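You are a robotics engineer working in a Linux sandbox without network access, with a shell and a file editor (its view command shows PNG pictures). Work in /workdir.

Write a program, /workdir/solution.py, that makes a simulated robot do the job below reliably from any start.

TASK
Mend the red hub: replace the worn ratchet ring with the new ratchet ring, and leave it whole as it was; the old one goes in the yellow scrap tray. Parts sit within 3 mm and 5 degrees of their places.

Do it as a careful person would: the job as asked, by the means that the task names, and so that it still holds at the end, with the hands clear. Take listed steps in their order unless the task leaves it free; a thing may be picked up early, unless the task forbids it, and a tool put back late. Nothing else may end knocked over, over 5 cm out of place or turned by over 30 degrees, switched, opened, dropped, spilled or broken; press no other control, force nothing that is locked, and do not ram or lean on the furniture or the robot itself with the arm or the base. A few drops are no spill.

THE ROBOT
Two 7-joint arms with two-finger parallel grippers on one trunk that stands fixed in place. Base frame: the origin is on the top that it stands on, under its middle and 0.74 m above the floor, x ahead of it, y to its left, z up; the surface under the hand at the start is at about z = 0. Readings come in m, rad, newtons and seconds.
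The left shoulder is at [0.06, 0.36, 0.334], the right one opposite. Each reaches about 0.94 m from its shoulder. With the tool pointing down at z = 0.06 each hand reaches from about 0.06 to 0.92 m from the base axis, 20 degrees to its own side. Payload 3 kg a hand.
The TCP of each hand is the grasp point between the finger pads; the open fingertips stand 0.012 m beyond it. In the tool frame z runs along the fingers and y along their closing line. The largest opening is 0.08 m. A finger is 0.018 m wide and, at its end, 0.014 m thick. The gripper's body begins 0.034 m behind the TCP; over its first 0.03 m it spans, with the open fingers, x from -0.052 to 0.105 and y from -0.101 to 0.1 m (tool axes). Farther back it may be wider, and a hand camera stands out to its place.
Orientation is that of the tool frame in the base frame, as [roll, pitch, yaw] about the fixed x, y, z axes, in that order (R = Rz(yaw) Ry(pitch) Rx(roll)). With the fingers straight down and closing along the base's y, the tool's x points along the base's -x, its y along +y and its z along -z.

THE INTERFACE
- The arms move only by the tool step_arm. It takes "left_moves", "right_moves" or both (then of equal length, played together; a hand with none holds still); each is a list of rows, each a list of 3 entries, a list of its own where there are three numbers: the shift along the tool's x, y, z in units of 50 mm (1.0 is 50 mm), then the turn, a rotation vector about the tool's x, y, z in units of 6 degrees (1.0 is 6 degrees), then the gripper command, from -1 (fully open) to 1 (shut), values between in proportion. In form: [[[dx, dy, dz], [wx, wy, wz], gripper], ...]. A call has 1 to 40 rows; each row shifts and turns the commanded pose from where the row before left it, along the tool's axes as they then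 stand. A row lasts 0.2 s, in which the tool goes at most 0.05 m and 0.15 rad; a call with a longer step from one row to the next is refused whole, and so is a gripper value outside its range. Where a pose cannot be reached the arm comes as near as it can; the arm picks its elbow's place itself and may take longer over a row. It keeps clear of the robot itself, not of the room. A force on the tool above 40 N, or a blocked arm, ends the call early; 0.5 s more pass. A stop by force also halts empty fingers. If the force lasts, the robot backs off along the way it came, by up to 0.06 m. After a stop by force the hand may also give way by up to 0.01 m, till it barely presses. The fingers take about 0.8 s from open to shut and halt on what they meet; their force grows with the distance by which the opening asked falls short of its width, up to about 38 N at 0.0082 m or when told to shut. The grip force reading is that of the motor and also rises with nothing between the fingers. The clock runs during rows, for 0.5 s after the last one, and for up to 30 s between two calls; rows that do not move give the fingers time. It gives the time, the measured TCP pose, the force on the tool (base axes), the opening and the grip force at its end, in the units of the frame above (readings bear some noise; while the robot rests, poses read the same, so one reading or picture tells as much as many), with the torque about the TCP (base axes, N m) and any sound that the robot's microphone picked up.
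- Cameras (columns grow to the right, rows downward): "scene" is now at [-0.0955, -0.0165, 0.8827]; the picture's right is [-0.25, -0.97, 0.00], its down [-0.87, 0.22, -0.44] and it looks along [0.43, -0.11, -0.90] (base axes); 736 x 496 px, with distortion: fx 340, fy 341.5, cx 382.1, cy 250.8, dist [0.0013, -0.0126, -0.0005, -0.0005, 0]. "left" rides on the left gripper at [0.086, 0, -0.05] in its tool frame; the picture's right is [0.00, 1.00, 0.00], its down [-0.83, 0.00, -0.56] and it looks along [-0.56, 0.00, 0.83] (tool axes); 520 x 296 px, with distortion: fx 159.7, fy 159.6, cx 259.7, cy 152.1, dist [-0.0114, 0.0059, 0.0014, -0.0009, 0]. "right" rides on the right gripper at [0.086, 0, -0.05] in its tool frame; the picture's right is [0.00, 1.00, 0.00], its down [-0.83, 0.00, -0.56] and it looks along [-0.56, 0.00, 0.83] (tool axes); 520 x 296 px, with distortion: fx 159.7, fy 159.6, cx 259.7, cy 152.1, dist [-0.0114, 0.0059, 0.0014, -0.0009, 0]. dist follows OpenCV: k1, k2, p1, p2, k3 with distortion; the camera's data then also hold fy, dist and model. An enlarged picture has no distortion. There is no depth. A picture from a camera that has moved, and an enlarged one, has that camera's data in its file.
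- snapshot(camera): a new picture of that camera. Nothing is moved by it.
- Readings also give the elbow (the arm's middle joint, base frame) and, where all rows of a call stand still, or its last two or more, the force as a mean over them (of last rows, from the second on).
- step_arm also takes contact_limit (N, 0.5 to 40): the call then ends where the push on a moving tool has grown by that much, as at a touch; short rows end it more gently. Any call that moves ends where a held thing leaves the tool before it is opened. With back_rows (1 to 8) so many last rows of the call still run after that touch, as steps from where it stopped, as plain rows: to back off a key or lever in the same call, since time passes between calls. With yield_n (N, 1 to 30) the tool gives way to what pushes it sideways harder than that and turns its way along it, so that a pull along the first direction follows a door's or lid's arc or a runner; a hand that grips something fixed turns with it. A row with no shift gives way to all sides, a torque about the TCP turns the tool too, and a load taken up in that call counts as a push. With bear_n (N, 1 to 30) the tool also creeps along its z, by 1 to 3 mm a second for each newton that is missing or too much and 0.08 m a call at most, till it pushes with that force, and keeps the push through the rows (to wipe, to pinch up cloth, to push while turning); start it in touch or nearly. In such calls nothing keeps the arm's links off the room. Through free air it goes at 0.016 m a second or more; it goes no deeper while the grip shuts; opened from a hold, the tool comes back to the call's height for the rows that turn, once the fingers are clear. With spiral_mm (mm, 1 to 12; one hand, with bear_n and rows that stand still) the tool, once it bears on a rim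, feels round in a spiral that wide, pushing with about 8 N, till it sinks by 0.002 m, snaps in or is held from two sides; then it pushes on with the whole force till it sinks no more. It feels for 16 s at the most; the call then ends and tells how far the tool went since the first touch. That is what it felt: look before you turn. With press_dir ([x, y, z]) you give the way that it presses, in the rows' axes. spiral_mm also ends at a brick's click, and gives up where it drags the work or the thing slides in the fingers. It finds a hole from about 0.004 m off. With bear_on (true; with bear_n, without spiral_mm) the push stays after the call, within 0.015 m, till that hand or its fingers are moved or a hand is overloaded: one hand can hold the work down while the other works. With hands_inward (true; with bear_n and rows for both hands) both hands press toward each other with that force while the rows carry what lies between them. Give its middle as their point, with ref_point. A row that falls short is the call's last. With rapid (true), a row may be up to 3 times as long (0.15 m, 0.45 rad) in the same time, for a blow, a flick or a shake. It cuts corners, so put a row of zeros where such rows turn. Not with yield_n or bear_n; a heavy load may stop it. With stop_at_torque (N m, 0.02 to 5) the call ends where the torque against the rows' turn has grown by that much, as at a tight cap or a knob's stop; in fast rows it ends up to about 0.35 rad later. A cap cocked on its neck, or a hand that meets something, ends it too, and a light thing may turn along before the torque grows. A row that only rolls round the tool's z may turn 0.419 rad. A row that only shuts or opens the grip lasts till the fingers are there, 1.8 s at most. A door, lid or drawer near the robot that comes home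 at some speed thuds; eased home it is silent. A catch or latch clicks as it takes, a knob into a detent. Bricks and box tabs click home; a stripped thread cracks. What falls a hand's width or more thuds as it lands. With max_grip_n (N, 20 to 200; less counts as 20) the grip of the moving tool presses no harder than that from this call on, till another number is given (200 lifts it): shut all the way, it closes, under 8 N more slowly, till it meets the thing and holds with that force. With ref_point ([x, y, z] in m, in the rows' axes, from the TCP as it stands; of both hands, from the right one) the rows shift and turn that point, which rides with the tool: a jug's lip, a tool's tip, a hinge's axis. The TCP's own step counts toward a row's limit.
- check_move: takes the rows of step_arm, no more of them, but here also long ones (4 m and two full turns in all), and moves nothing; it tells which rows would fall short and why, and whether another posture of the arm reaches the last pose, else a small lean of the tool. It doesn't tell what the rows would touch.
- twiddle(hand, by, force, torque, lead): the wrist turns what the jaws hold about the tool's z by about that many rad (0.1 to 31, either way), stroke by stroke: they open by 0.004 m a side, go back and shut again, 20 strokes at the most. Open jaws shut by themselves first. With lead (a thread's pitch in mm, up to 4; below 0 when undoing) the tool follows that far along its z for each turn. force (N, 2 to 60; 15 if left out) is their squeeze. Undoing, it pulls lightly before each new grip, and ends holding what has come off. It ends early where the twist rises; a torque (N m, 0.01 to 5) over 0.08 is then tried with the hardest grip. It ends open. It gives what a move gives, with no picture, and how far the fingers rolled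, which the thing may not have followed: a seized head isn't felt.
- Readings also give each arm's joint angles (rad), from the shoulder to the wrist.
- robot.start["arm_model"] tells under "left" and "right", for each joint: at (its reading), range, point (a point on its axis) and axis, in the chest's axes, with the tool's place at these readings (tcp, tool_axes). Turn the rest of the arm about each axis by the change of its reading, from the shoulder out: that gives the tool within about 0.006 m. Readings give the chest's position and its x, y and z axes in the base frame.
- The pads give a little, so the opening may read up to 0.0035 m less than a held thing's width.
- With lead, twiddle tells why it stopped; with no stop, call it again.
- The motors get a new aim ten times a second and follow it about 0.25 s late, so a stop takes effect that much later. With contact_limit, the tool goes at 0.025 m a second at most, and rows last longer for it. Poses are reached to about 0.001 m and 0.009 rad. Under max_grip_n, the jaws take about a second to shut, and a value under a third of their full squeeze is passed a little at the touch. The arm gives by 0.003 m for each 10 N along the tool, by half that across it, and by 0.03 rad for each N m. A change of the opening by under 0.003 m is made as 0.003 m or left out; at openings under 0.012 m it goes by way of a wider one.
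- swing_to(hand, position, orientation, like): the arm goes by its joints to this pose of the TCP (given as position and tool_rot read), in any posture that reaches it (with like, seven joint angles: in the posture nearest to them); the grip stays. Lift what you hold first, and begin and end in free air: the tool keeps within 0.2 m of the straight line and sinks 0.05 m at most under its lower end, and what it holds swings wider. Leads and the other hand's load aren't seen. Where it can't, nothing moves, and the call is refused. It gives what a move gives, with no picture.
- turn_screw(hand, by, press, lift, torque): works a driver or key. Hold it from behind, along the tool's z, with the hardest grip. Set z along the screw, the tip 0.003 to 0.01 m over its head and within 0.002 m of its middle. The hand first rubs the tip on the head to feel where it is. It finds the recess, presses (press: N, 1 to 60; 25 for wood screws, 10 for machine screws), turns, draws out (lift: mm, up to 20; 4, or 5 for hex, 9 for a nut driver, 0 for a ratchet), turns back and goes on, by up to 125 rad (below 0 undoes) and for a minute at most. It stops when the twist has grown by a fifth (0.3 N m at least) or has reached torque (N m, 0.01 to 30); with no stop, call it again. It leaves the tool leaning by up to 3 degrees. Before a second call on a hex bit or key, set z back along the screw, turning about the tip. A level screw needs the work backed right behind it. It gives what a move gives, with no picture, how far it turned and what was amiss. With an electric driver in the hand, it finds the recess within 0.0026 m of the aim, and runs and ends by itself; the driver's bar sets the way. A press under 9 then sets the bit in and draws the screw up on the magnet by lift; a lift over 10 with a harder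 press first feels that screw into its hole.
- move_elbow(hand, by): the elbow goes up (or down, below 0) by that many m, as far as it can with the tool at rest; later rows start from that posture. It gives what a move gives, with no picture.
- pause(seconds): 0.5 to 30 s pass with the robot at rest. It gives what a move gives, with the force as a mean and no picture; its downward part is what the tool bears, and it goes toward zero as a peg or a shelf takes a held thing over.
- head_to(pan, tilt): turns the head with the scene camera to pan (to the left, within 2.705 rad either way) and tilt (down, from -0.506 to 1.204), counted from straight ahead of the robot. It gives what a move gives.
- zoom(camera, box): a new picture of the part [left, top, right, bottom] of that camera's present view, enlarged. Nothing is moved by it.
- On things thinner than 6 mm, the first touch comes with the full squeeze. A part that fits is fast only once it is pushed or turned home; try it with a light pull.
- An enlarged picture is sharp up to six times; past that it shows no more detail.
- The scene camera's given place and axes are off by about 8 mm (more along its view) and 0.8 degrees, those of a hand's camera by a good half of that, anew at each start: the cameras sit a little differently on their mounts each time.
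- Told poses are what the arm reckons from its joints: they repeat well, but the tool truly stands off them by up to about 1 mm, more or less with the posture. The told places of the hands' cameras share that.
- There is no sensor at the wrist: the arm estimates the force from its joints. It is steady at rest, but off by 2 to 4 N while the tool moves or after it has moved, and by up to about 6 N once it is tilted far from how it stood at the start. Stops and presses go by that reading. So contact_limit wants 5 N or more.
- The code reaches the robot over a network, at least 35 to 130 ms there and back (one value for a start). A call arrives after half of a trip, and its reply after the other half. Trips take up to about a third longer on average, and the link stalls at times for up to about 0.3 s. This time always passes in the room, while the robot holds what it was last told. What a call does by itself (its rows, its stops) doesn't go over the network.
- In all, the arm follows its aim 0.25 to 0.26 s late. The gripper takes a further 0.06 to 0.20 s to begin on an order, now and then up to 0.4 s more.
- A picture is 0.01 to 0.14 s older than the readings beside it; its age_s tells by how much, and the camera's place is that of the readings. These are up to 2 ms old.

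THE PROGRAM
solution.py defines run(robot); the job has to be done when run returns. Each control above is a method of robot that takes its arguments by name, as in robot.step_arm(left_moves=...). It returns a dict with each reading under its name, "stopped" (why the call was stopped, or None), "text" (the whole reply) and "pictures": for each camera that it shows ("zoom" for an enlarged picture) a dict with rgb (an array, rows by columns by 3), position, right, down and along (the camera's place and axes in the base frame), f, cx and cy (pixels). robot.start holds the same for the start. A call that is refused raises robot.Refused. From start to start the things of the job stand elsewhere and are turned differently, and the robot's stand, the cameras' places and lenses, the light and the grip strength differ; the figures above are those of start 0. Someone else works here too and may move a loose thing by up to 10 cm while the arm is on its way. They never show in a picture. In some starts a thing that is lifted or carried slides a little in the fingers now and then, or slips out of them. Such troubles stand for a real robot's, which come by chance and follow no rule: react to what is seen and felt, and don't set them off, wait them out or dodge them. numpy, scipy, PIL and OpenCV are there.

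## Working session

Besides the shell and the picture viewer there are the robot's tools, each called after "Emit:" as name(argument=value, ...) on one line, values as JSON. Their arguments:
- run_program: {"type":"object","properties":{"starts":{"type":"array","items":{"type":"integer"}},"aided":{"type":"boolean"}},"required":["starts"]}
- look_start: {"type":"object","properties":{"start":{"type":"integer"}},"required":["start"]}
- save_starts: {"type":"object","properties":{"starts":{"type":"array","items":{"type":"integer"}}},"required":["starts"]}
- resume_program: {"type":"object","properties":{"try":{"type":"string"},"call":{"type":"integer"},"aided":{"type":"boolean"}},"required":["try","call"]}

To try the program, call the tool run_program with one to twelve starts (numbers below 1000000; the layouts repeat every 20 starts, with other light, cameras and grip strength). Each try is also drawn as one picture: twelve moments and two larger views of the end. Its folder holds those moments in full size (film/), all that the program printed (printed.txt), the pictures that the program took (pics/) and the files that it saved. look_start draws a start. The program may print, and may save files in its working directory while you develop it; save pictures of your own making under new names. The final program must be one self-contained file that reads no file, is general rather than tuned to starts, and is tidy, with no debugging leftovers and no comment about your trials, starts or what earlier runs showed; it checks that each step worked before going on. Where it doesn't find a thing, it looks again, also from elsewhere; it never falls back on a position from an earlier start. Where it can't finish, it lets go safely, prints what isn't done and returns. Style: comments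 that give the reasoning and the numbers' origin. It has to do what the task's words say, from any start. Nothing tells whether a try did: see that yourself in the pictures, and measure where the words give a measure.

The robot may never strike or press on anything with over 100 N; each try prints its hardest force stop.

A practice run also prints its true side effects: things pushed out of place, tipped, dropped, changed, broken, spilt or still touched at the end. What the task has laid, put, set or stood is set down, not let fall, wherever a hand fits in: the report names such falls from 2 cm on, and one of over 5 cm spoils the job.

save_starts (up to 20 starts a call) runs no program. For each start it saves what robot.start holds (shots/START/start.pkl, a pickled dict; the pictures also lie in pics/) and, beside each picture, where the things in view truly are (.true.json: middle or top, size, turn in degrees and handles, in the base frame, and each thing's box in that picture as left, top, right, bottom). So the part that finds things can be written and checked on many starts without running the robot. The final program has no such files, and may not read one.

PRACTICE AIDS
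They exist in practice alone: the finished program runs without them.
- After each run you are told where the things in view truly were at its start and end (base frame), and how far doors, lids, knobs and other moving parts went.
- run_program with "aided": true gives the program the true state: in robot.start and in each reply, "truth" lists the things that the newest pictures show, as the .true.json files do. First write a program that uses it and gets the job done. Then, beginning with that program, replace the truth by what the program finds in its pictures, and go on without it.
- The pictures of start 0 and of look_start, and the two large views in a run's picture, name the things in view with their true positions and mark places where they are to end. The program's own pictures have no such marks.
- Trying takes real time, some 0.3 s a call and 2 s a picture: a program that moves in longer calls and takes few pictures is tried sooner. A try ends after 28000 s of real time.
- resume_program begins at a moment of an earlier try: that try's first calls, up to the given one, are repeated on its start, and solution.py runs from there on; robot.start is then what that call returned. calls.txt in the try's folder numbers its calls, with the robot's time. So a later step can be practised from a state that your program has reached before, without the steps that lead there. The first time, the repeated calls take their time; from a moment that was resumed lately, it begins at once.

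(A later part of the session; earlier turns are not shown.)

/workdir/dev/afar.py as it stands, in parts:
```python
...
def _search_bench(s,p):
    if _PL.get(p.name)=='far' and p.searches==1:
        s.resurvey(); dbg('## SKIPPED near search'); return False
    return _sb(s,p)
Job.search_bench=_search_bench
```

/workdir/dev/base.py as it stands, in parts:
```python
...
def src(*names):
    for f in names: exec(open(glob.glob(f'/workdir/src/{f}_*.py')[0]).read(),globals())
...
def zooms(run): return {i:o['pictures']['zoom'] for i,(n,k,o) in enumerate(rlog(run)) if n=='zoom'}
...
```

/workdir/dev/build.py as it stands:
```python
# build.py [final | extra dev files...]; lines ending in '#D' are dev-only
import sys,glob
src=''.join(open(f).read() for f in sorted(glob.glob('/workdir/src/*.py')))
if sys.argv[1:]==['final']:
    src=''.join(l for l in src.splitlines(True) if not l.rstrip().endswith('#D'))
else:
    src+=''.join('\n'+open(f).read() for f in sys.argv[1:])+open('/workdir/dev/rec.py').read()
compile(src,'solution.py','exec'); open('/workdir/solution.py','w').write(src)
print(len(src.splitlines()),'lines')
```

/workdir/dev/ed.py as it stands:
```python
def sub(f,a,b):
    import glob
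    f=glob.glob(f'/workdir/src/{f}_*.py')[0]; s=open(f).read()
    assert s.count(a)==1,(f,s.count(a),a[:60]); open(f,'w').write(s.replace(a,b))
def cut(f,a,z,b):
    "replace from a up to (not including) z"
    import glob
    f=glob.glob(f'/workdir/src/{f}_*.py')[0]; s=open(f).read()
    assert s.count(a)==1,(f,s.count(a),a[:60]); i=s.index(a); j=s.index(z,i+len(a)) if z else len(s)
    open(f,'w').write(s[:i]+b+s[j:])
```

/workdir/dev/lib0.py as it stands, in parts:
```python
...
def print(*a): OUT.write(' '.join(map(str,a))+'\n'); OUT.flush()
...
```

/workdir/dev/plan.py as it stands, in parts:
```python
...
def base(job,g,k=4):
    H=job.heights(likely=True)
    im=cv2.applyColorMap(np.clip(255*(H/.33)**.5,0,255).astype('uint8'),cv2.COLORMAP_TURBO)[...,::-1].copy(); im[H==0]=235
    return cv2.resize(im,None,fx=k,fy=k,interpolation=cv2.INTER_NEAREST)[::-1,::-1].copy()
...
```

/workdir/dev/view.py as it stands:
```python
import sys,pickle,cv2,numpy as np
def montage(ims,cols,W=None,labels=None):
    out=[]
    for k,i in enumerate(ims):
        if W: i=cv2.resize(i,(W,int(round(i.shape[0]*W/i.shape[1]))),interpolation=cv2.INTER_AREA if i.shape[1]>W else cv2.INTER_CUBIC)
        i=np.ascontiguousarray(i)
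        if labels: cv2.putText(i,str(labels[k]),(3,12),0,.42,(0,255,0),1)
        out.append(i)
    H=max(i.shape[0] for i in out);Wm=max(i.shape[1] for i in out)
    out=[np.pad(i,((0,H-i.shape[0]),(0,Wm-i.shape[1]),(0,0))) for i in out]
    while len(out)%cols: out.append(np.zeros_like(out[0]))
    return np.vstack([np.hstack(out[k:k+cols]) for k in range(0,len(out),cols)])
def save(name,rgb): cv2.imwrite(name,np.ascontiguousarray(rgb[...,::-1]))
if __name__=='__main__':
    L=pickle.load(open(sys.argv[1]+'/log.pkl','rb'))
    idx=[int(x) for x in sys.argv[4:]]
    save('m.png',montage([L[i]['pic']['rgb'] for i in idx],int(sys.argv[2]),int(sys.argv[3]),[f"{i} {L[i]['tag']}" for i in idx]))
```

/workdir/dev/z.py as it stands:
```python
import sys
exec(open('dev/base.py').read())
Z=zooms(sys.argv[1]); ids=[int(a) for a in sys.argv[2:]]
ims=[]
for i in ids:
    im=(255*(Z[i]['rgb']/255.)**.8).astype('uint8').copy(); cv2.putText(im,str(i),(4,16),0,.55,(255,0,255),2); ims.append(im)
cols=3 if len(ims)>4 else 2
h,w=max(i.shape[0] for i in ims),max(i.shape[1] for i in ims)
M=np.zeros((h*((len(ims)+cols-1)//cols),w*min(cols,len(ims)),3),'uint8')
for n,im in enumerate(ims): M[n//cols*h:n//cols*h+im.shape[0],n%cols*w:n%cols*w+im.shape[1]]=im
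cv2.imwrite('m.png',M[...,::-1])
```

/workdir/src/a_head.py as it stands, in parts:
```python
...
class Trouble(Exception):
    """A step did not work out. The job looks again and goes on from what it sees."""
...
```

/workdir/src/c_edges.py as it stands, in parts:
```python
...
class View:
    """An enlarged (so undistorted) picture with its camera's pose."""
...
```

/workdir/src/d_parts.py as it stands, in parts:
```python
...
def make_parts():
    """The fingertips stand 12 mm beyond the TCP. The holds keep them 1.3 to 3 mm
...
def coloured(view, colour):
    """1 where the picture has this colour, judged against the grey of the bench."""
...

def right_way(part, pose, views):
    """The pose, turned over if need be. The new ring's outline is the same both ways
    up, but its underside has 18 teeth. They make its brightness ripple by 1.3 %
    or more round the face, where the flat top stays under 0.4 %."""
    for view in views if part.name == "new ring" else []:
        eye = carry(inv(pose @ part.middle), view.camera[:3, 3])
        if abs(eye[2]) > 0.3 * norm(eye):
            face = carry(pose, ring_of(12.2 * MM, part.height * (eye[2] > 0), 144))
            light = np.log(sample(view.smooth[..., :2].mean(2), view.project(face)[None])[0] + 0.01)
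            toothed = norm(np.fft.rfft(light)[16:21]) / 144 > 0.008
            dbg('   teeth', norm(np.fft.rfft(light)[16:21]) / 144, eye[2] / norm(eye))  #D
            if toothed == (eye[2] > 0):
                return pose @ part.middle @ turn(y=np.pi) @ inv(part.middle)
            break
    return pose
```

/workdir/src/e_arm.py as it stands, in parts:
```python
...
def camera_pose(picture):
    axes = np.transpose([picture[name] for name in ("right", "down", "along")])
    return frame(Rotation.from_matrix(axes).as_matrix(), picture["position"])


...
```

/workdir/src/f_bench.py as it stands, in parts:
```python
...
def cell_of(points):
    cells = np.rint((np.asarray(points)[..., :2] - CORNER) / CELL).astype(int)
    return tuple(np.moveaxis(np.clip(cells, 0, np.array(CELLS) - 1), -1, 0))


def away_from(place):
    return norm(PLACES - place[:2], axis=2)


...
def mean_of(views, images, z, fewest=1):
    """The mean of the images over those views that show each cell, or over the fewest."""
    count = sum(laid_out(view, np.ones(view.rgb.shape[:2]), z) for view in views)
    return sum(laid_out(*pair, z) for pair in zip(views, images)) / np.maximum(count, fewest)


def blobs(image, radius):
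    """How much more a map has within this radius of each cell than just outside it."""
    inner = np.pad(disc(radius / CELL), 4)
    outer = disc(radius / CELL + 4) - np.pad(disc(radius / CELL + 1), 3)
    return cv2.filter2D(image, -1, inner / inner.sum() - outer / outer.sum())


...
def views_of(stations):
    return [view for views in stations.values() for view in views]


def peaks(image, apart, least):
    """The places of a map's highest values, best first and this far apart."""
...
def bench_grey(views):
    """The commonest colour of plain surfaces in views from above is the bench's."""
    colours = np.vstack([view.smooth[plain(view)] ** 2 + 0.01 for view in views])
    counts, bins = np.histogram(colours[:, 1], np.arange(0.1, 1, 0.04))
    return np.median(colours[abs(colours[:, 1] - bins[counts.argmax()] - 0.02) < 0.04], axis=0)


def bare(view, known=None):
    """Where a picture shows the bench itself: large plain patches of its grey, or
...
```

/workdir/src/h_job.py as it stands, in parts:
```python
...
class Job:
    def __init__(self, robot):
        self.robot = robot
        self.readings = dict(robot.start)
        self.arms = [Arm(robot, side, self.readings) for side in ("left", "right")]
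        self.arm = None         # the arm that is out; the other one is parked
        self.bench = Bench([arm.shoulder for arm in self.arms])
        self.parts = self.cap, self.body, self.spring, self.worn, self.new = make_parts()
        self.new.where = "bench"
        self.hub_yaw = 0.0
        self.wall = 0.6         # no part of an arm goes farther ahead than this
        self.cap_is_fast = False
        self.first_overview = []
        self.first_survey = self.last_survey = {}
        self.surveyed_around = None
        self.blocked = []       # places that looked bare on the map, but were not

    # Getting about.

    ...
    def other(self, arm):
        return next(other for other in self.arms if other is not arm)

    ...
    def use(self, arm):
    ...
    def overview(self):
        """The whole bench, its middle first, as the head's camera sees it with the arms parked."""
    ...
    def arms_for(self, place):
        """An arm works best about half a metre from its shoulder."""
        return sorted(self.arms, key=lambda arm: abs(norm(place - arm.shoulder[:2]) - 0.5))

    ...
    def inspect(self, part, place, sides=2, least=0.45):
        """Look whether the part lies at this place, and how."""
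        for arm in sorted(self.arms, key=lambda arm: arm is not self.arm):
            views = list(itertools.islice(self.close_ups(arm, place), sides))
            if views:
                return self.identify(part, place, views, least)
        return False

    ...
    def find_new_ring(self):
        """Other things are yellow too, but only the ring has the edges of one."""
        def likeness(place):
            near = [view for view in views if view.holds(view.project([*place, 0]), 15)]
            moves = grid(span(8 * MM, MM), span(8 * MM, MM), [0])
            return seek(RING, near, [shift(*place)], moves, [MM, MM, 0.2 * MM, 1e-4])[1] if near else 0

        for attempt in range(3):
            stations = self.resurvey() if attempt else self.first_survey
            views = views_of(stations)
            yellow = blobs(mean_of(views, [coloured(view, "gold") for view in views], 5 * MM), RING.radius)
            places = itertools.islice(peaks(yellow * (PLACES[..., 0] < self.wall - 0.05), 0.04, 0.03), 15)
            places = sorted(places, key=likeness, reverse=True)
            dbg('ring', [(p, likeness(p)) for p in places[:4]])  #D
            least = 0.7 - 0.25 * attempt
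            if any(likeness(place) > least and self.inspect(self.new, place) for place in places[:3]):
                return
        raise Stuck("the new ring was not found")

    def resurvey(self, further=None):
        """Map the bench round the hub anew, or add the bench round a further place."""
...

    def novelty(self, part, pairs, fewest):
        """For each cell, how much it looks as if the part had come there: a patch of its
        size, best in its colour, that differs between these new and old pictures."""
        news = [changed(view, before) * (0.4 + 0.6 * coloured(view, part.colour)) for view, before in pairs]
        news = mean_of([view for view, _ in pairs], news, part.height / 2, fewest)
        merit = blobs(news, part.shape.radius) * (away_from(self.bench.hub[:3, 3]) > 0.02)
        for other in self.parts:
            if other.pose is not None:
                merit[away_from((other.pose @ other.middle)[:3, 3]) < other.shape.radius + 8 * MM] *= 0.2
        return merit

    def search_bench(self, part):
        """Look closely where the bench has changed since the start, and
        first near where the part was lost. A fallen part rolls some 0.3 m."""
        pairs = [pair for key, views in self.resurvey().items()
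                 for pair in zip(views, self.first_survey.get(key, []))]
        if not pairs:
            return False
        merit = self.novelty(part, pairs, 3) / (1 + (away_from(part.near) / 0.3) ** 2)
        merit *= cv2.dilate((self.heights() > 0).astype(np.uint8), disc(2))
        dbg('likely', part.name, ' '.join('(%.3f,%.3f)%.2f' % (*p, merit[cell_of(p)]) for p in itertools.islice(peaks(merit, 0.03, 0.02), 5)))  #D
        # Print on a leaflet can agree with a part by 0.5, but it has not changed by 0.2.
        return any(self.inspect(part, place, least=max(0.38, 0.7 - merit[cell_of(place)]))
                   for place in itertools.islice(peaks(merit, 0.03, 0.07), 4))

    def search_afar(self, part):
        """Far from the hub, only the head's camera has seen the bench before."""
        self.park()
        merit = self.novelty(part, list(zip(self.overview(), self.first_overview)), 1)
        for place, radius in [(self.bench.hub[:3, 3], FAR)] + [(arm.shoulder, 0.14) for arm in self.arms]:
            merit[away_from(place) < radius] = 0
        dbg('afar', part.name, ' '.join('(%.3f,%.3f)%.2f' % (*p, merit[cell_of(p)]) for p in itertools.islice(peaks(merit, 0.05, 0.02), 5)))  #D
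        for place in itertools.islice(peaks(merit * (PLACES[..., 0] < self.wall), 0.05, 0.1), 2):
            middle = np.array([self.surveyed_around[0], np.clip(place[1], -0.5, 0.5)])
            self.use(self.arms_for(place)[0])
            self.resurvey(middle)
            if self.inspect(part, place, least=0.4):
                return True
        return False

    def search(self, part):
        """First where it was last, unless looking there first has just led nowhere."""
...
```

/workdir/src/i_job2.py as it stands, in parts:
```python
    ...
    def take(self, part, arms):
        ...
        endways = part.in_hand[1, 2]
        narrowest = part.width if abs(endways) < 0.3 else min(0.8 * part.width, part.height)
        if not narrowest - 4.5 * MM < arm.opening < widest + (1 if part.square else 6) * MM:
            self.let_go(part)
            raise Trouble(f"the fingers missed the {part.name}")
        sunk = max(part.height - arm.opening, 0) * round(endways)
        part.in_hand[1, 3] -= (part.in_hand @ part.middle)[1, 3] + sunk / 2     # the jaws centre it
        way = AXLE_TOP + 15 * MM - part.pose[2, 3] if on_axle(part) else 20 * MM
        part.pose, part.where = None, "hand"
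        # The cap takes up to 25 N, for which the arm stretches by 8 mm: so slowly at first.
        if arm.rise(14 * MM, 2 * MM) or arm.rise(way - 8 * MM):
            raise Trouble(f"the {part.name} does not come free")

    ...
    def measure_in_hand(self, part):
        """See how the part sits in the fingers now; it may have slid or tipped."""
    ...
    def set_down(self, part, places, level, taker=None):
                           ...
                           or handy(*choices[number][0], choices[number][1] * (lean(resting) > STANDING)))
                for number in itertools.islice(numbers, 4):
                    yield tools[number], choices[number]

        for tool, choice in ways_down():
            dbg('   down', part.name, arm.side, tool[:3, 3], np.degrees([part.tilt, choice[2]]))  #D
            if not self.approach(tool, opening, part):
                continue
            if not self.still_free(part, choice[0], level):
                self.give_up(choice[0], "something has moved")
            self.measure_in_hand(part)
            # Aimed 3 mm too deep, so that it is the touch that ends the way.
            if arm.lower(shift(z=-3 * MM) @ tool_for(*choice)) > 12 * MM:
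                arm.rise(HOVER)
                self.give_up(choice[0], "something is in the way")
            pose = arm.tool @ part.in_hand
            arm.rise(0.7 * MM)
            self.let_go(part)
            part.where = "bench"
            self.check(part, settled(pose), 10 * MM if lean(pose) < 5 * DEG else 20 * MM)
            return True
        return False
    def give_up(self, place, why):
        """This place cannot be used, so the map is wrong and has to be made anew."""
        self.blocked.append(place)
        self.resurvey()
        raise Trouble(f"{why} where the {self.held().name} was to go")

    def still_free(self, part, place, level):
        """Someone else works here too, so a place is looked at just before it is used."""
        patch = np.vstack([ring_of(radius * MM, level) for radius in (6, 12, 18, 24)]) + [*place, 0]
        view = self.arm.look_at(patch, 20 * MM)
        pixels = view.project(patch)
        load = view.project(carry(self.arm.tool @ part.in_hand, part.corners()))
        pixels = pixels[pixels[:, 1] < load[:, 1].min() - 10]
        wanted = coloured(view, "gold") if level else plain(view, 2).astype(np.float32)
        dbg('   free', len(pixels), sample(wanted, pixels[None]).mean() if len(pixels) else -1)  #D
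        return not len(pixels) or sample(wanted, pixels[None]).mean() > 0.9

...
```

```bash
cd /workdir && grep -n "shows\|identify\|afar" runs/029_start137/out.txt | sed -n 1,22p | cut -c1-140; cat > /tmp/f.py <<'EOF'
exec(open('dev/base.py').read())
dbg=lambda *a:None
src('a','b','c','d','e','f','g')
import itertools
for run,lo,hi,place,true,pi in [('029_start137',171,212,(.468,.192),(.475,.202),0),('029_start137',420,462,(.516,.148),(.528,.157),2),('029_start144',292,332,(.5,.184),(.484,.197),3)]:
    Z=zooms(run); views=[View(Z[i],camera_pose(Z[i])) for i in Z if lo<i<hi+8 and Z[i]['position'][2]>.4 and Z[i]['position'][2]<.6]
    grey=bench_grey(views)
    for v in views: v.grey=grey
    part=make_parts()[pi]
    for name,f in (('notbare',lambda v:~bare(v)*(0.4+0.6*coloured(v,part.colour))),('plainnb',lambda v:~bare(v))):
        m=blobs(mean_of(views,[f(v) for v in views],part.height/2),part.shape.radius)*(away_from(np.array(place))<.035)
        print(run,len(views),name,true,[(p.round(3).tolist(),round(float(m[cell_of(p)]),2)) for p in itertools.islice(peaks(m,.02,0),3)])
EOF
python3 /tmp/f.py
```

```text
84:   identify 2 0.78/0 0.32/90 0.75/7
85:   shows new ring 0.7819 0.9692 [ 0.2044 -0.1521 -0.0001] 0.181
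87:## RIGHT identify new ring [-0.6 -0.1 -0.6] lean 0 true [0.205, -0.152, 0.005] 0
94:   shows end cap 0.7774 0.9461 [ 0.309  -0.2647  0.1599] 0.1678
153:   shows end cap 0.3002 0.4118 [ 0.308  -0.2632  0.1588] 0.3235
156:   shows end cap 0.4442 0.3786 [ 0.3074 -0.2633  0.1585] 8.466
173:afar end cap (0.468,0.192)0.44 (0.556,0.240)0.13 (0.780,0.264)0.10 (0.628,0.256)0.09 (0.640,0.432)0.08
222:   identify 2 0.21/0 0.34/90 0.25/77
223:   shows end cap 0.3381 0.5455 [0.4675 0.2048 0.0106] 89.99
224:## MISSED identify end cap ([0.475, 0.202, 0.011], 90)
270:   identify 2 0.21/0 0.46/86 0.37/109
271:   shows end cap 0.458 0.9774 [0.5409 0.2489 0.0141] 86.49
272:## WRONG identify end cap [73.9 47.   3.6] lean 86 true [0.475, 0.202, 0.011] 90
281:   shows freehub body 0.8165 0.6918 [ 0.3095 -0.2651  0.12  ] 0.2594
346:   identify 2 0.27/0 0.56/94 0.34/75
347:   shows freehub body 0.5631 0.5059 [ 0.4063 -0.3266  0.0216] 94.05
348:## RIGHT identify freehub body [-0.7  0.3  1.2] lean 94 true [0.407, -0.307, 0.019] 94
353:   shows spring 0.8007 0.8779 [ 0.3091 -0.2649  0.1288] 0.1667
412:   shows spring 0.4124 0.01359 [ 0.3094 -0.2634  0.1289] 0.19
415:   shows spring 0.5214 0.04393 [ 0.3122 -0.2628  0.1282] 13.61
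433:afar spring (0.468,0.192)0.44 (0.516,0.148)0.37 (0.652,0.304)0.15 (0.644,0.436)0.12 (0.700,0.256)0.12
482:   identify 2 0.14/0 0.36/90 0.36/60
029_start137 20 notbare (0.475, 0.202) [([0.476, 0.208], 0.34), ([0.456, 0.204], 0.23), ([0.456, 0.184], 0.19)]
029_start137 20 plainnb (0.475, 0.202) [([0.476, 0.204], 0.3), ([0.476, 0.16], 0.27), ([0.456, 0.16], 0.24)]
029_start137 20 notbare (0.528, 0.157) [([0.528, 0.156], 0.57), ([0.512, 0.144], 0.23), ([0.524, 0.176], 0.13)]
029_start137 20 plainnb (0.528, 0.157) [([0.528, 0.156], 0.55), ([0.508, 0.16], 0.23), ([0.516, 0.14], 0.13)]
029_start144 20 notbare (0.484, 0.197) [([0.484, 0.196], 0.45), ([0.504, 0.196], 0.15), ([0.48, 0.176], 0.09)]
029_start144 20 plainnb (0.484, 0.197) [([0.484, 0.196], 0.59), ([0.504, 0.196], 0.27), ([0.48, 0.176], 0.19)]
```

```bash
cd /workdir && cat > /tmp/e.py <<'EOF'
exec(open('dev/ed.py').read())
cut('h','    def novelty(self','        for other in self.parts:\n            if other.pose','''    def patches(self, part, views, masks, fewest=1):
        """For each cell, how much the masks of these views show a patch there that
        may be the part: one of its size, best in its colour, and not another part."""
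        masks = [mask * (0.4 + 0.6 * coloured(view, part.colour)) for view, mask in zip(views, masks)]
        merit = blobs(mean_of(views, masks, part.height / 2, fewest), part.shape.radius)
        merit *= away_from(self.bench.hub[:3, 3]) > 0.02
''')
sub('h','''        merit = self.novelty(part, pairs, 3) / (1 + (away_from(part.near) / 0.3) ** 2)
''','''        views, earlier = zip(*pairs)
        merit = self.patches(part, views, map(changed, views, earlier), 3)
        merit /= 1 + (away_from(part.near) / 0.3) ** 2
''')
sub('h','''        merit = self.novelty(part, list(zip(self.overview(), self.first_overview)), 1)
''','''        views = self.overview()
        merit = self.patches(part, views, map(changed, views, self.first_overview))
''')
cut('h','''            middle = np.array([self.surveyed_around[0]''','''        return False

    def search(self''','''            self.use(self.arms_for(place)[0])
            views = views_of(self.resurvey(np.array([self.surveyed_around[0], np.clip(place[1], -0.5, 0.5)])))
            # So far off, the head's camera errs by some 2 cm; the hand's shows the place better.
            finer = self.patches(part, views, [~bare(view) for view in views]) * (away_from(place) < 0.035)
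            if self.inspect(part, next(peaks(finer, 0.03, 0), place), least=proof(merit[cell_of(place)])):
                return True
''')
sub('h','''        # Print on a leaflet can agree with a part by 0.5, but it has not changed by 0.2.
        return any(self.inspect(part, place, least=max(0.38, 0.7 - merit[cell_of(place)]))
''','''        return any(self.inspect(part, place, least=proof(merit[cell_of(place)]))
''')
sub('d','''def right_way(''','''def proof(change):
    """The agreement that proves a lost part found, where the bench has changed this much.
    Print on a leaflet can agree with a part by 0.5, but it has not changed by 0.2."""
    return max(0.38, 0.7 - change)


def right_way(''')
sub('i','''            if not self.still_free(part, choice[0], level):
                self.give_up(choice[0], "something has moved")
            self.measure_in_hand(part)
''','''            self.measure_in_hand(part)
            if not (self.map_is_fresh or self.still_free(part, choice[0], level)):
                self.give_up(choice[0], "something has moved")
''')
sub('i','''        self.resurvey()
        raise Trouble(f"{why}''','''        self.resurvey()
        self.map_is_fresh = True
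        raise Trouble(f"{why}''')
sub('i','''        part.pose, part.where = None, "hand"
''','''        part.pose, part.where, self.map_is_fresh = None, "hand", False
''')
sub('i','load[:, 1].min() - 10]','load[:, 1].min() - 20]')
sub('h','''        self.blocked = []       # places that looked bare on the map, but were not
''','''        self.blocked = []       # places that looked bare on the map, but were not
        self.map_is_fresh = False       # it was made anew for the part that is in the hand
''')
EOF
python3 /tmp/e.py; python3 dev/build.py; grep -n "novelty" src/*
```

```text
2003 lines
```

```bash
cd /workdir && python3 dev/z.py 029_start137 1232 1239 1248 1259 1269 2>&1 | tail -1; grep -n " zoom" runs/029_start137/out.txt | awk '$2>1225 && $2<1280 {printf "%s ", $2}'
```

```text
KeyError: 1232
1235 1239 1274 
```

```bash
cd /workdir && python3 dev/z.py 029_start137 1235 1239 1274 1193; awk '$1>=1240 && $1<=1282' runs/029_start137/out.txt | cut -c1-150
```

```text
  1240 swing l 1828 [0.4609, 0.237, 0.371] [1.4, 0.2, -0.8] 0.0798 [0.25, -0.37, 0.01] 
  1241 swing l 1830 [0.47, 0.1992, 0.3703] [1.2, 2.0, -0.1] 0.0798 [0.28, -0.25, 0.01] 
  1243 step_ l 1831 [0.4705, 0.1993, 0.2997] [-0.3, 0.5, -1.2] 0.0798 [0.28, -0.18, 0.02] 
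  1245 step_ l 1832 [0.4702, 0.1992, 0.2999] [-0.5, 1.4, -0.9] 0.0378 [0.28, -0.18, 0.02] 
  1246 step_ l 1841 [0.47, 0.199, 0.2213] [0.9, 0.4, 0.1] 0.0378 [0.28, -0.06, 0.03] 
  1247 step_ l 1850 [0.4694, 0.1987, 0.143] [0.4, -1.1, 0.8] 0.0378 [0.29, 0.1, 0.04] 
  1248 step_ l 1857 [0.4697, 0.1989, 0.0763] [0.4, 1.1, 0.9] 0.0378 [0.28, 0.27, 0.05] 
  1249 step_ l 1858 [0.4705, 0.1992, 0.0708] [2.4, 0.7, -1.3] 0.0378 [0.28, 0.29, 0.06] stopped in row 5 (left hand): the force on the tool changed by
  1250 step_ l 1861 [0.469, 0.1992, 0.1161] [0.4, 0.3, -1.3] 0.0378 [0.28, 0.17, 0.05] 
  1251 step_ l 1864 [0.4699, 0.1993, 0.3461] [-0.8, 0.2, -1.2] 0.0378 [0.26, -0.23, 0.04] 
  1252 swing l 1864 [0.4713, 0.1984, 0.3461] [0.0, 0.8, -0.2] 0.0378 [0.22, -0.16, -0.03] 
  1254 step_ l 1866 [0.4713, 0.1985, 0.346] [0.0, 0.8, -0.2] 0.0347 [0.22, -0.16, -0.03] 
  1255 step_ l 1874 [0.4714, 0.1992, 0.2672] [0.1, 1.9, 0.3] 0.0347 [0.22, -0.07, -0.02] 
  1256 step_ l 1883 [0.4719, 0.1995, 0.1878] [0.5, 0.3, -0.4] 0.0347 [0.23, 0.07, -0.01] 
  1257 step_ l 1892 [0.4729, 0.2003, 0.1094] [0.8, 1.6, -1.0] 0.0347 [0.23, 0.25, 0.01] 
  1258 step_ l 1896 [0.4729, 0.2001, 0.0755] [0.1, 1.4, -0.1] 0.0347 [0.22, 0.34, 0.02] 
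  1259 step_ l 1897 [0.4729, 0.1991, 0.067] [3.5, 0.7, 1.4] 0.0344 [0.22, 0.36, 0.02] 
  1260 step_ l 1898 [0.4731, 0.1994, 0.0661] [4.1, 0.1, -1.3] 0.0344 [0.22, 0.36, 0.02] stopped in row 3 (left hand): the force on the tool changed by
  1261 step_ l 1901 [0.4712, 0.1993, 0.1107] [0.7, 1.4, -1.7] 0.0347 [0.23, 0.24, 0.01] 
  1262 step_ l 1903 [0.4712, 0.2004, 0.3394] [0.7, 1.6, -1.9] 0.0347 [0.2, -0.16, -0.01] 
  1263 swing l 1904 [0.4739, 0.2009, 0.3395] [0.0, 1.3, -1.7] 0.0347 [0.24, -0.21, 0.05] 
  1265 step_ l 1905 [0.4736, 0.2014, 0.3188] [1.2, 0.0, -0.7] 0.0347 [0.23, -0.2, 0.05] 
  1267 step_ l 1906 [0.4736, 0.2015, 0.3187] [1.3, 0.0, -0.9] 0.0378 [0.23, -0.2, 0.05] 
  1268 step_ l 1915 [0.4725, 0.2014, 0.2397] [0.7, 1.7, 1.4] 0.0378 [0.24, -0.09, 0.06] 
  1269 step_ l 1923 [0.4731, 0.2009, 0.1611] [-0.5, 2.3, 0.9] 0.0378 [0.24, 0.07, 0.07] 
  1270 step_ l 1932 [0.4723, 0.2007, 0.0821] [0.7, 1.1, -1.0] 0.0378 [0.29, 0.26, 0.04] 
  1271 step_ l 1933 [0.4723, 0.2007, 0.0749] [1.6, 1.0, -0.5] 0.0378 [0.29, 0.28, 0.04] 
  1272 step_ l 1935 [0.474, 0.2009, 0.0638] [0.3, 0.5, -0.9] 0.0378 [0.29, 0.32, 0.04] 
  1273 step_ l 1936 [0.4738, 0.2009, 0.0599] [1.1, 0.1, -0.3] 0.0378 [0.28, 0.33, 0.05] 
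  1274 zoom
  1275 step_ l 1940 [0.4735, 0.2008, 0.0269] [1.6, 1.2, -0.3] 0.0378 [0.28, 0.42, 0.06] 
  1276 step_ l 1941 [0.4739, 0.2012, 0.0184] [1.0, 0.9, -0.7] 0.0378 [0.27, 0.44, 0.06] 
  1277 step_ l 1942 [0.4738, 0.2011, 0.0148] [0.5, 0.7, 0.0] 0.0378 [0.27, 0.46, 0.07] 
  1278 step_ l 1944 [0.4738, 0.2011, 0.0148] [0.5, 0.6, 0.1] 0.0232 [0.27, 0.46, 0.07] 
  1279 step_ l 1945 [0.4737, 0.2012, 0.0287] [0.1, 1.5, -0.8] 0.0232 [0.28, 0.42, 0.06] 
  1280 step_ l 1947 [0.4738, 0.2011, 0.0408] [0.8, 2.0, -1.3] 0.0232 [0.28, 0.38, 0.06] 
  1281 step_ l 1951 [0.4739, 0.2027, 0.3437] [0.0, 0.8, -1.2] 0.0232 [0.26, -0.22, 0.02] 
  1282 swing l 1953 [0.468, 0.1184, 0.3392] [0.1, 2.8, -1.3] 0.0232 [0.43, -0.18, 0.06] 
```

View /workdir/m.png

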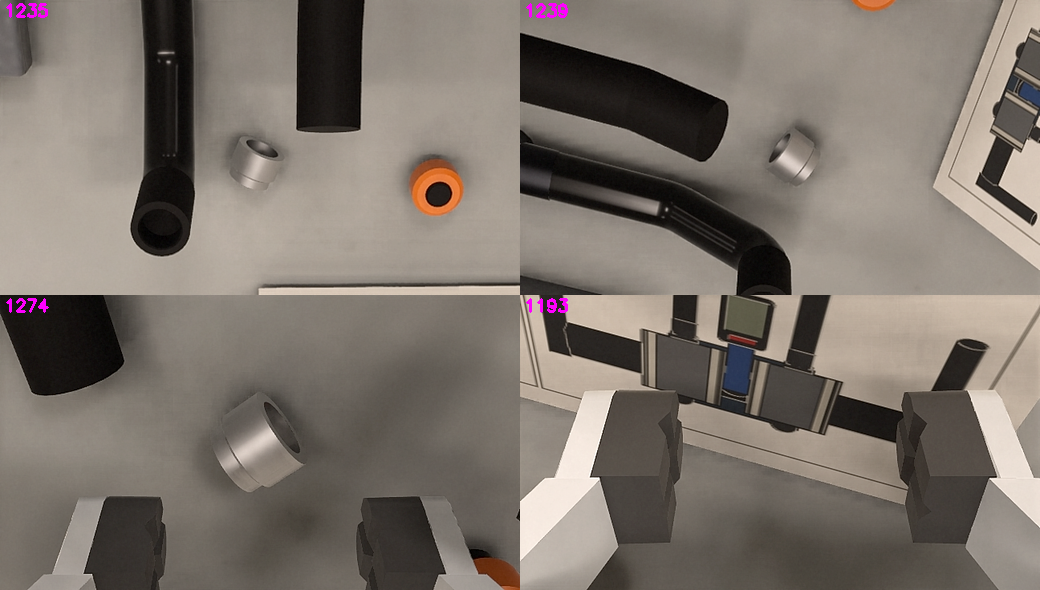

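Emit:
run_program(starts=[44,45,46,47,48,49,50,51,52,53,54,55])

```text
start 44: the program ran to its end; ended at 555 s after 363 calls; force stops 0; side effects: none; picture: runs/030_start44/film.png
truly, at the start (base frame, m): new ratchet ring middle [0.403, -0.209, 0.005], turned -114.0 degrees; black freehub body middle [0.26, -0.215, 0.14], turned -90.0 degrees; axle end cap middle [0.26, -0.215, 0.168], turned -90.0 degrees; scrap top [0.37, -0.36, 0.004], turned -90.0 degrees; hub service leaflet middle [0.56, -0.235, 0.133], turned -84.0 degrees; twenty-one-tooth sprocket middle [0.282, -0.525, 0.054], turned 180.0 degrees; sprocket cluster middle [0.28, -0.606, 0.072], turned 90.0 degrees; seventeen-tooth sprocket middle [0.281, -0.485, 0.046], turned 180.0 degrees; fifteen-tooth sprocket middle [0.28, -0.565, 0.042], turned -90.0 degrees; nineteen-tooth sprocket middle [0.282, -0.645, 0.05], turned 180.0 degrees; sprocket holder middle [0.28, -0.565, 0.019], turned -90.0 degrees; yellow scrap tray middle [0.37, -0.36, 0.015], turned -90.0 degrees; bike computer middle [0.44, 0.04, 0.009], turned -90.0 degrees; cassette leaflet middle [0.583, -0.755, 0.133], turned -90.0 degrees; short silver riser middle [0.33, 0.04, 0.005], turned -90.0 degrees; grey arm pad middle [0.34, 0.127, 0.011], turned -90.0 degrees
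truly, at the end (base frame, m): new ratchet ring middle [0.26, -0.215, 0.124], turned -115.0 degrees; black freehub body middle [0.26, -0.215, 0.14], turned -75.0 degrees; axle end cap middle [0.26, -0.215, 0.168], turned -93.0 degrees; worn ratchet ring middle [0.368, -0.36, 0.009], turned -90.0 degrees; scrap top [0.37, -0.36, 0.004], turned -90.0 degrees
The hub is mended, and the worn ring lies in the scrap tray.

start 45: the program ran to its end; ended at 626 s after 461 calls; force stops 0; side effects: none; picture: runs/030_start45/film.png
truly, at the start (base frame, m): new ratchet ring middle [0.168, -0.006, 0.005], turned 180.0 degrees; black freehub body middle [0.26, 0.085, 0.14], turned -90.0 degrees; axle end cap middle [0.26, 0.085, 0.168], turned -90.0 degrees; scrap top [0.37, -0.06, 0.004], turned -90.0 degrees; hub service leaflet middle [0.557, 0.004, 0.133], turned -83.0 degrees; seventeen-tooth sprocket middle [0.281, -0.185, 0.046], turned 180.0 degrees; twenty-one-tooth sprocket middle [0.282, -0.225, 0.054], turned 180.0 degrees; yellow scrap tray middle [0.37, -0.06, 0.015], turned -90.0 degrees; bike computer middle [0.44, 0.34, 0.009], turned -90.0 degrees; sprocket cluster middle [0.28, -0.306, 0.072], turned 90.0 degrees; fifteen-tooth sprocket middle [0.28, -0.265, 0.042], turned -90.0 degrees; short silver riser middle [0.33, 0.34, 0.005], turned -90.0 degrees; grey arm pad middle [0.34, 0.427, 0.011], turned -90.0 degrees; nineteen-tooth sprocket middle [0.282, -0.345, 0.05], turned 180.0 degrees; sprocket holder middle [0.28, -0.265, 0.019], turned -90.0 degrees; tall red riser middle [0.21, 0.34, 0.01], turned -90.0 degrees
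truly, at the end (base frame, m): black freehub body middle [0.26, 0.085, 0.14], turned 119.0 degrees; axle end cap middle [0.26, 0.085, 0.168], turned -90.0 degrees; worn ratchet ring middle [0.368, -0.06, 0.009], turned -90.0 degrees; scrap top [0.37, -0.06, 0.004], turned -90.0 degrees
the freehub body is no longer where it was
looking for the freehub body
The hub is mended, and the worn ring lies in the scrap tray.

start 46: the program ran to its end; ended at 521 s after 379 calls; force stops 0; side effects: none; picture: runs/030_start46/film.png
truly, at the start (base frame, m): new ratchet ring middle [0.161, -0.097, 0.005], turned -36.0 degrees; black freehub body middle [0.31, -0.215, 0.14], turned -90.0 degrees; axle end cap middle [0.31, -0.215, 0.168], turned -90.0 degrees; scrap top [0.42, -0.36, 0.004], turned -90.0 degrees; sprocket cluster middle [0.33, -0.606, 0.072], turned 90.0 degrees; twenty-one-tooth sprocket middle [0.332, -0.525, 0.054], turned 180.0 degrees; fifteen-tooth sprocket middle [0.33, -0.564, 0.042], turned -90.0 degrees; seventeen-tooth sprocket middle [0.331, -0.485, 0.046], turned 180.0 degrees; nineteen-tooth sprocket middle [0.332, -0.645, 0.05], turned 180.0 degrees; sprocket holder middle [0.33, -0.565, 0.019], turned -90.0 degrees; yellow scrap tray middle [0.42, -0.36, 0.015], turned -90.0 degrees; cassette leaflet middle [0.634, -0.755, 0.133], turned -90.0 degrees; hub service leaflet middle [0.623, -0.261, 0.133], turned -86.0 degrees; bike computer middle [0.49, 0.04, 0.009], turned -90.0 degrees; short silver riser middle [0.38, 0.04, 0.005], turned -90.0 degrees
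truly, at the end (base frame, m): black freehub body middle [0.31, -0.215, 0.14], turned -90.0 degrees; axle end cap middle [0.31, -0.215, 0.168], turned -90.0 degrees; worn ratchet ring middle [0.416, -0.333, 0.009], turned 150.0 degrees; scrap top [0.42, -0.36, 0.004], turned -90.0 degrees
The hub is mended, and the worn ring lies in the scrap tray.

start 47: the program ran to its end; ended at 1117 s after 768 calls; force stops 0; side effects: none; picture: runs/030_start47/film.png
truly, at the start (base frame, m): new ratchet ring middle [0.4, 0.105, 0.005], turned -89.0 degrees; black freehub body middle [0.31, 0.035, 0.14], turned -90.0 degrees; axle end cap middle [0.31, 0.035, 0.168], turned -90.0 degrees; scrap top [0.42, -0.11, 0.004], turned -90.0 degrees; hub service leaflet middle [0.606, -0.044, 0.133], turned -85.0 degrees; bike computer middle [0.49, 0.29, 0.009], turned -90.0 degrees; cassette leaflet middle [0.634, -0.505, 0.133], turned -90.0 degrees; twenty-one-tooth sprocket middle [0.332, -0.275, 0.054], turned 180.0 degrees; sprocket cluster middle [0.33, -0.356, 0.072], turned 90.0 degrees; seventeen-tooth sprocket middle [0.331, -0.235, 0.046], turned 180.0 degrees; fifteen-tooth sprocket middle [0.33, -0.314, 0.042], turned -90.0 degrees; yellow scrap tray middle [0.42, -0.11, 0.015], turned -90.0 degrees; short silver riser middle [0.38, 0.29, 0.005], turned -90.0 degrees; grey arm pad middle [0.39, 0.377, 0.011], turned -90.0 degrees; nineteen-tooth sprocket middle [0.332, -0.395, 0.05], turned 180.0 degrees; sprocket holder middle [0.33, -0.315, 0.019], turned -90.0 degrees
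truly, at the end (base frame, m): new ratchet ring middle [0.4, 0.104, 0.005], turned -76.0 degrees; ratchet spring middle [0.212, 0.121, 0.004], turned -90.0 degrees; black freehub body middle [0.297, 0.163, 0.02], turned 164.0 degrees; axle end cap middle [0.268, -0.088, 0.008], turned -60.0 degrees; worn ratchet ring middle [0.417, -0.107, 0.009], turned -90.0 degrees; scrap top [0.42, -0.11, 0.004], turned -90.0 degrees
the part slipped out of the fingers
looking for the new ring
the new ring was not found
looking for the new ring
the new ring was not found
looking for the new ring
the new ring was not found
looking for the new ring
the new ring was not found
looking for the new ring
the new ring was not found
the job has stopped: the new ring did not get to the hub
Not done: the new ring has to go on the hub.
Not done: the spring has to go on the hub.
Not done: the freehub body has to go on the hub.
Not done: the end cap has to go on the hub.
Not done: the end cap has to be pressed home.

start 48: the program ran to its end; ended at 548 s after 374 calls; force stops 0; side effects: none; picture: runs/030_start48/film.png
truly, at the start (base frame, m): new ratchet ring middle [0.331, -0.07, 0.005], turned -160.0 degrees; black freehub body middle [0.31, -0.215, 0.14], turned -90.0 degrees; axle end cap middle [0.31, -0.215, 0.168], turned -90.0 degrees; scrap top [0.42, -0.36, 0.004], turned -90.0 degrees; seventeen-tooth sprocket middle [0.331, -0.485, 0.046], turned 180.0 degrees; twenty-one-tooth sprocket middle [0.332, -0.525, 0.054], turned 180.0 degrees; yellow scrap tray middle [0.42, -0.36, 0.015], turned -90.0 degrees; sprocket cluster middle [0.33, -0.606, 0.072], turned 90.0 degrees; fifteen-tooth sprocket middle [0.33, -0.564, 0.042], turned -90.0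 degrees; sprocket holder middle [0.33, -0.565, 0.019], turned -90.0 degrees; hub service leaflet middle [0.615, -0.271, 0.133], turned -85.0 degrees; nineteen-tooth sprocket middle [0.332, -0.645, 0.05], turned 180.0 degrees; bike computer middle [0.49, 0.04, 0.009], turned -90.0 degrees
truly, at the end (base frame, m): black freehub body middle [0.31, -0.215, 0.14], turned -90.0 degrees; axle end cap middle [0.31, -0.215, 0.168], turned -90.0 degrees; worn ratchet ring middle [0.416, -0.36, 0.009], turned 90.0 degrees; scrap top [0.42, -0.36, 0.004], turned -90.0 degrees
The hub is mended, and the worn ring lies in the scrap tray.

start 49: the program ran to its end; ended at 552 s after 377 calls; force stops 0; side effects: none; picture: runs/030_start49/film.png
truly, at the start (base frame, m): new ratchet ring middle [0.2, -0.145, 0.005], turned 51.0 degrees; black freehub body middle [0.31, -0.215, 0.14], turned -90.0 degrees; axle end cap middle [0.31, -0.215, 0.168], turned -90.0 degrees; scrap top [0.42, -0.36, 0.004], turned -90.0 degrees; seventeen-tooth sprocket middle [0.331, -0.485, 0.046], turned 180.0 degrees; twenty-one-tooth sprocket middle [0.332, -0.525, 0.054], turned 180.0 degrees; sprocket cluster middle [0.33, -0.606, 0.072], turned 90.0 degrees; bike computer middle [0.49, 0.04, 0.009], turned -90.0 degrees; fifteen-tooth sprocket middle [0.33, -0.564, 0.042], turned -90.0 degrees; short silver riser middle [0.38, 0.04, 0.005], turned -90.0 degrees; yellow scrap tray middle [0.42, -0.36, 0.015], turned -90.0 degrees; hub service leaflet middle [0.588, -0.293, 0.133], turned -91.0 degrees; grey arm pad middle [0.39, 0.127, 0.011], turned -90.0 degrees; sprocket holder middle [0.33, -0.565, 0.019], turned -90.0 degrees; nineteen-tooth sprocket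 middle [0.332, -0.645, 0.05], turned 180.0 degrees; tall red riser middle [0.26, 0.04, 0.01], turned -90.0 degrees
truly, at the end (base frame, m): black freehub body middle [0.31, -0.215, 0.14], turned -90.0 degrees; axle end cap middle [0.31, -0.215, 0.168], turned -90.0 degrees; worn ratchet ring middle [0.423, -0.337, 0.009], turned 105.0 degrees; scrap top [0.42, -0.36, 0.004], turned -90.0 degrees
The hub is mended, and the worn ring lies in the scrap tray.

start 50: the program ran to its end; ended at 499 s after 363 calls; force stops 0; side effects: none; picture: runs/030_start50/film.png
truly, at the start (base frame, m): new ratchet ring middle [0.189, -0.042, 0.005], turned 88.0 degrees; black freehub body middle [0.31, -0.115, 0.14], turned -90.0 degrees; axle end cap middle [0.31, -0.115, 0.168], turned -90.0 degrees; scrap top [0.42, -0.26, 0.004], turned -90.0 degrees; sprocket cluster middle [0.33, -0.506, 0.072], turned 90.0 degrees; twenty-one-tooth sprocket middle [0.332, -0.425, 0.054], turned 180.0 degrees; seventeen-tooth sprocket middle [0.331, -0.385, 0.046], turned 180.0 degrees; fifteen-tooth sprocket middle [0.33, -0.465, 0.042], turned -90.0 degrees; nineteen-tooth sprocket middle [0.332, -0.545, 0.05], turned 180.0 degrees; hub service leaflet middle [0.633, -0.121, 0.133], turned -90.0 degrees; sprocket holder middle [0.33, -0.465, 0.019], turned -90.0 degrees
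truly, at the end (base frame, m): black freehub body middle [0.31, -0.116, 0.14], turned -90.0 degrees; axle end cap middle [0.31, -0.115, 0.168], turned -77.0 degrees; worn ratchet ring middle [0.417, -0.26, 0.009], turned -84.0 degrees; scrap top [0.42, -0.26, 0.004], turned -90.0 degrees
The hub is mended, and the worn ring lies in the scrap tray.

start 51: the program ran to its end; ended at 530 s after 392 calls; force stops 0; side effects: none; picture: runs/030_start51/film.png
truly, at the start (base frame, m): new ratchet ring middle [0.26, -0.046, 0.005], turned -178.0 degrees; black freehub body middle [0.31, 0.035, 0.14], turned -90.0 degrees; axle end cap middle [0.31, 0.035, 0.168], turned -90.0 degrees; scrap top [0.42, -0.11, 0.004], turned -90.0 degrees; hub service leaflet middle [0.626, -0.059, 0.133], turned -89.0 degrees; cassette leaflet middle [0.634, -0.505, 0.133], turned -90.0 degrees; bike computer middle [0.49, 0.29, 0.009], turned -90.0 degrees
truly, at the end (base frame, m): black freehub body middle [0.31, 0.035, 0.14], turned 178.0 degrees; axle end cap middle [0.31, 0.035, 0.168], turned -75.0 degrees; worn ratchet ring middle [0.417, -0.108, 0.009], turned -90.0 degrees; scrap top [0.42, -0.11, 0.004], turned -90.0 degrees
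the part slipped out of the fingers
looking for the freehub body
The hub is mended, and the worn ring lies in the scrap tray.

start 52: the program ran to its end; ended at 554 s after 368 calls; force stops 0; side effects: none; picture: runs/030_start52/film.png
truly, at the start (base frame, m): new ratchet ring middle [0.352, -0.008, 0.005], turned 110.0 degrees; black freehub body middle [0.31, -0.115, 0.14], turned -90.0 degrees; axle end cap middle [0.31, -0.115, 0.168], turned -90.0 degrees; scrap top [0.42, -0.26, 0.004], turned -90.0 degrees; twenty-one-tooth sprocket middle [0.332, -0.425, 0.054], turned 180.0 degrees; seventeen-tooth sprocket middle [0.331, -0.385, 0.046], turned 180.0 degrees; hub service leaflet middle [0.587, -0.17, 0.133], turned -90.0 degrees; sprocket cluster middle [0.33, -0.506, 0.072], turned 90.0 degrees; fifteen-tooth sprocket middle [0.33, -0.464, 0.042], turned -90.0 degrees; yellow scrap tray middle [0.42, -0.26, 0.015], turned -90.0 degrees; nineteen-tooth sprocket middle [0.332, -0.545, 0.05], turned 180.0 degrees; sprocket holder middle [0.33, -0.465, 0.019], turned -90.0 degrees; cassette leaflet middle [0.634, -0.655, 0.133], turned -90.0 degrees; bike computer middle [0.49, 0.14, 0.009], turned -90.0 degrees
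truly, at the end (base frame, m): new ratchet ring middle [0.31, -0.115, 0.124], turned 80.0 degrees; black freehub body middle [0.31, -0.115, 0.14], turned -75.0 degrees; axle end cap middle [0.31, -0.115, 0.168], turned -90.0 degrees; worn ratchet ring middle [0.42, -0.26, 0.009], turned -91.0 degrees; scrap top [0.42, -0.26, 0.004], turned -90.0 degrees
The hub is mended, and the worn ring lies in the scrap tray.

start 53: the program ran to its end; ended at 506 s after 364 calls; force stops 0; side effects: none; picture: runs/030_start53/film.png
truly, at the start (base frame, m): new ratchet ring middle [0.21, -0.234, 0.005], turned -153.0 degrees; black freehub body middle [0.31, -0.215, 0.14], turned -90.0 degrees; axle end cap middle [0.31, -0.215, 0.168], turned -90.0 degrees; scrap top [0.42, -0.36, 0.004], turned -90.0 degrees; seventeen-tooth sprocket middle [0.331, -0.485, 0.046], turned 180.0 degrees; twenty-one-tooth sprocket middle [0.332, -0.525, 0.054], turned 180.0 degrees; sprocket cluster middle [0.33, -0.606, 0.072], turned 90.0 degrees; fifteen-tooth sprocket middle [0.33, -0.564, 0.042], turned -90.0 degrees; yellow scrap tray middle [0.42, -0.36, 0.015], turned -90.0 degrees; nineteen-tooth sprocket middle [0.332, -0.645, 0.05], turned 180.0 degrees; sprocket holder middle [0.33, -0.565, 0.019], turned -90.0 degrees; hub service leaflet middle [0.613, -0.245, 0.133], turned -97.0 degrees; bike computer middle [0.49, 0.04, 0.009], turned -90.0 degrees; short silver riser middle [0.38, 0.04, 0.005], turned -90.0 degrees; grey arm pad middle [0.39, 0.127, 0.011], turned -90.0 degrees
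truly, at the end (base frame, m): black freehub body middle [0.31, -0.215, 0.14], turned -90.0 degrees; axle end cap middle [0.31, -0.215, 0.168], turned -90.0 degrees; worn ratchet ring middle [0.416, -0.36, 0.009], turned -90.0 degrees; scrap top [0.42, -0.36, 0.004], turned -90.0 degrees
The hub is mended, and the worn ring lies in the scrap tray.

start 54: the program ran to its end; ended at 682 s after 439 calls; force stops 0; side effects: none; picture: runs/030_start54/film.png
truly, at the start (base frame, m): new ratchet ring middle [0.374, -0.043, 0.005], turned 1.0 degrees; black freehub body middle [0.31, -0.115, 0.14], turned -90.0 degrees; axle end cap middle [0.31, -0.115, 0.168], turned -90.0 degrees; scrap top [0.42, -0.26, 0.004], turned -90.0 degrees; sprocket cluster middle [0.33, -0.506, 0.072], turned 90.0 degrees; twenty-one-tooth sprocket middle [0.332, -0.425, 0.054], turned 180.0 degrees; seventeen-tooth sprocket middle [0.331, -0.385, 0.046], turned 180.0 degrees; fifteen-tooth sprocket middle [0.33, -0.464, 0.042], turned -90.0 degrees; nineteen-tooth sprocket middle [0.332, -0.545, 0.05], turned 180.0 degrees; hub service leaflet middle [0.635, -0.131, 0.133], turned -89.0 degrees; sprocket holder middle [0.33, -0.465, 0.019], turned -90.0 degrees; bike computer middle [0.49, 0.14, 0.009], turned -90.0 degrees; yellow scrap tray middle [0.42, -0.26, 0.015], turned -90.0 degrees; short silver riser middle [0.38, 0.14, 0.005], turned -90.0 degrees
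truly, at the end (base frame, m): new ratchet ring middle [0.31, -0.115, 0.124], turned 120.0 degrees; black freehub body middle [0.31, -0.115, 0.14], turned -90.0 degrees; axle end cap middle [0.31, -0.115, 0.168], turned -78.0 degrees; worn ratchet ring middle [0.42, -0.261, 0.009], turned -90.0 degrees; scrap top [0.42, -0.26, 0.004], turned -90.0 degrees
the freehub body is no longer where it was
looking for the freehub body
The hub is mended, and the worn ring lies in the scrap tray.

start 55: the program ran to its end; ended at 756 s after 496 calls; force stops 0; side effects: none; picture: runs/030_start55/film.png
truly, at the start (base frame, m): new ratchet ring middle [0.222, -0.273, 0.005], turned 162.0 degrees; black freehub body middle [0.31, -0.265, 0.14], turned -90.0 degrees; axle end cap middle [0.31, -0.265, 0.168], turned -90.0 degrees; scrap top [0.42, -0.41, 0.004], turned -90.0 degrees; hub service leaflet middle [0.599, -0.282, 0.133], turned -93.0 degrees; bike computer middle [0.49, -0.01, 0.009], turned -90.0 degrees; short silver riser middle [0.38, -0.01, 0.005], turned -90.0 degrees; twenty-one-tooth sprocket middle [0.332, -0.575, 0.054], turned 180.0 degrees; sprocket cluster middle [0.33, -0.656, 0.072], turned 90.0 degrees; seventeen-tooth sprocket middle [0.331, -0.535, 0.046], turned 180.0 degrees; grey arm pad middle [0.39, 0.077, 0.011], turned -90.0 degrees; fifteen-tooth sprocket middle [0.33, -0.614, 0.042], turned -90.0 degrees; nineteen-tooth sprocket middle [0.332, -0.695, 0.05], turned 180.0 degrees; tall red riser middle [0.26, -0.01, 0.01], turned -90.0 degrees
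truly, at the end (base frame, m): black freehub body middle [0.31, -0.265, 0.14], turned -45.0 degrees; axle end cap middle [0.31, -0.265, 0.168], turned -90.0 degrees; worn ratchet ring middle [0.42, -0.42, 0.009], turned -90.0 degrees; scrap top [0.42, -0.41, 0.004], turned -90.0 degrees
the freehub body is no longer where it was
looking for the freehub body
The hub is mended, and the worn ring lies in the scrap tray.
```

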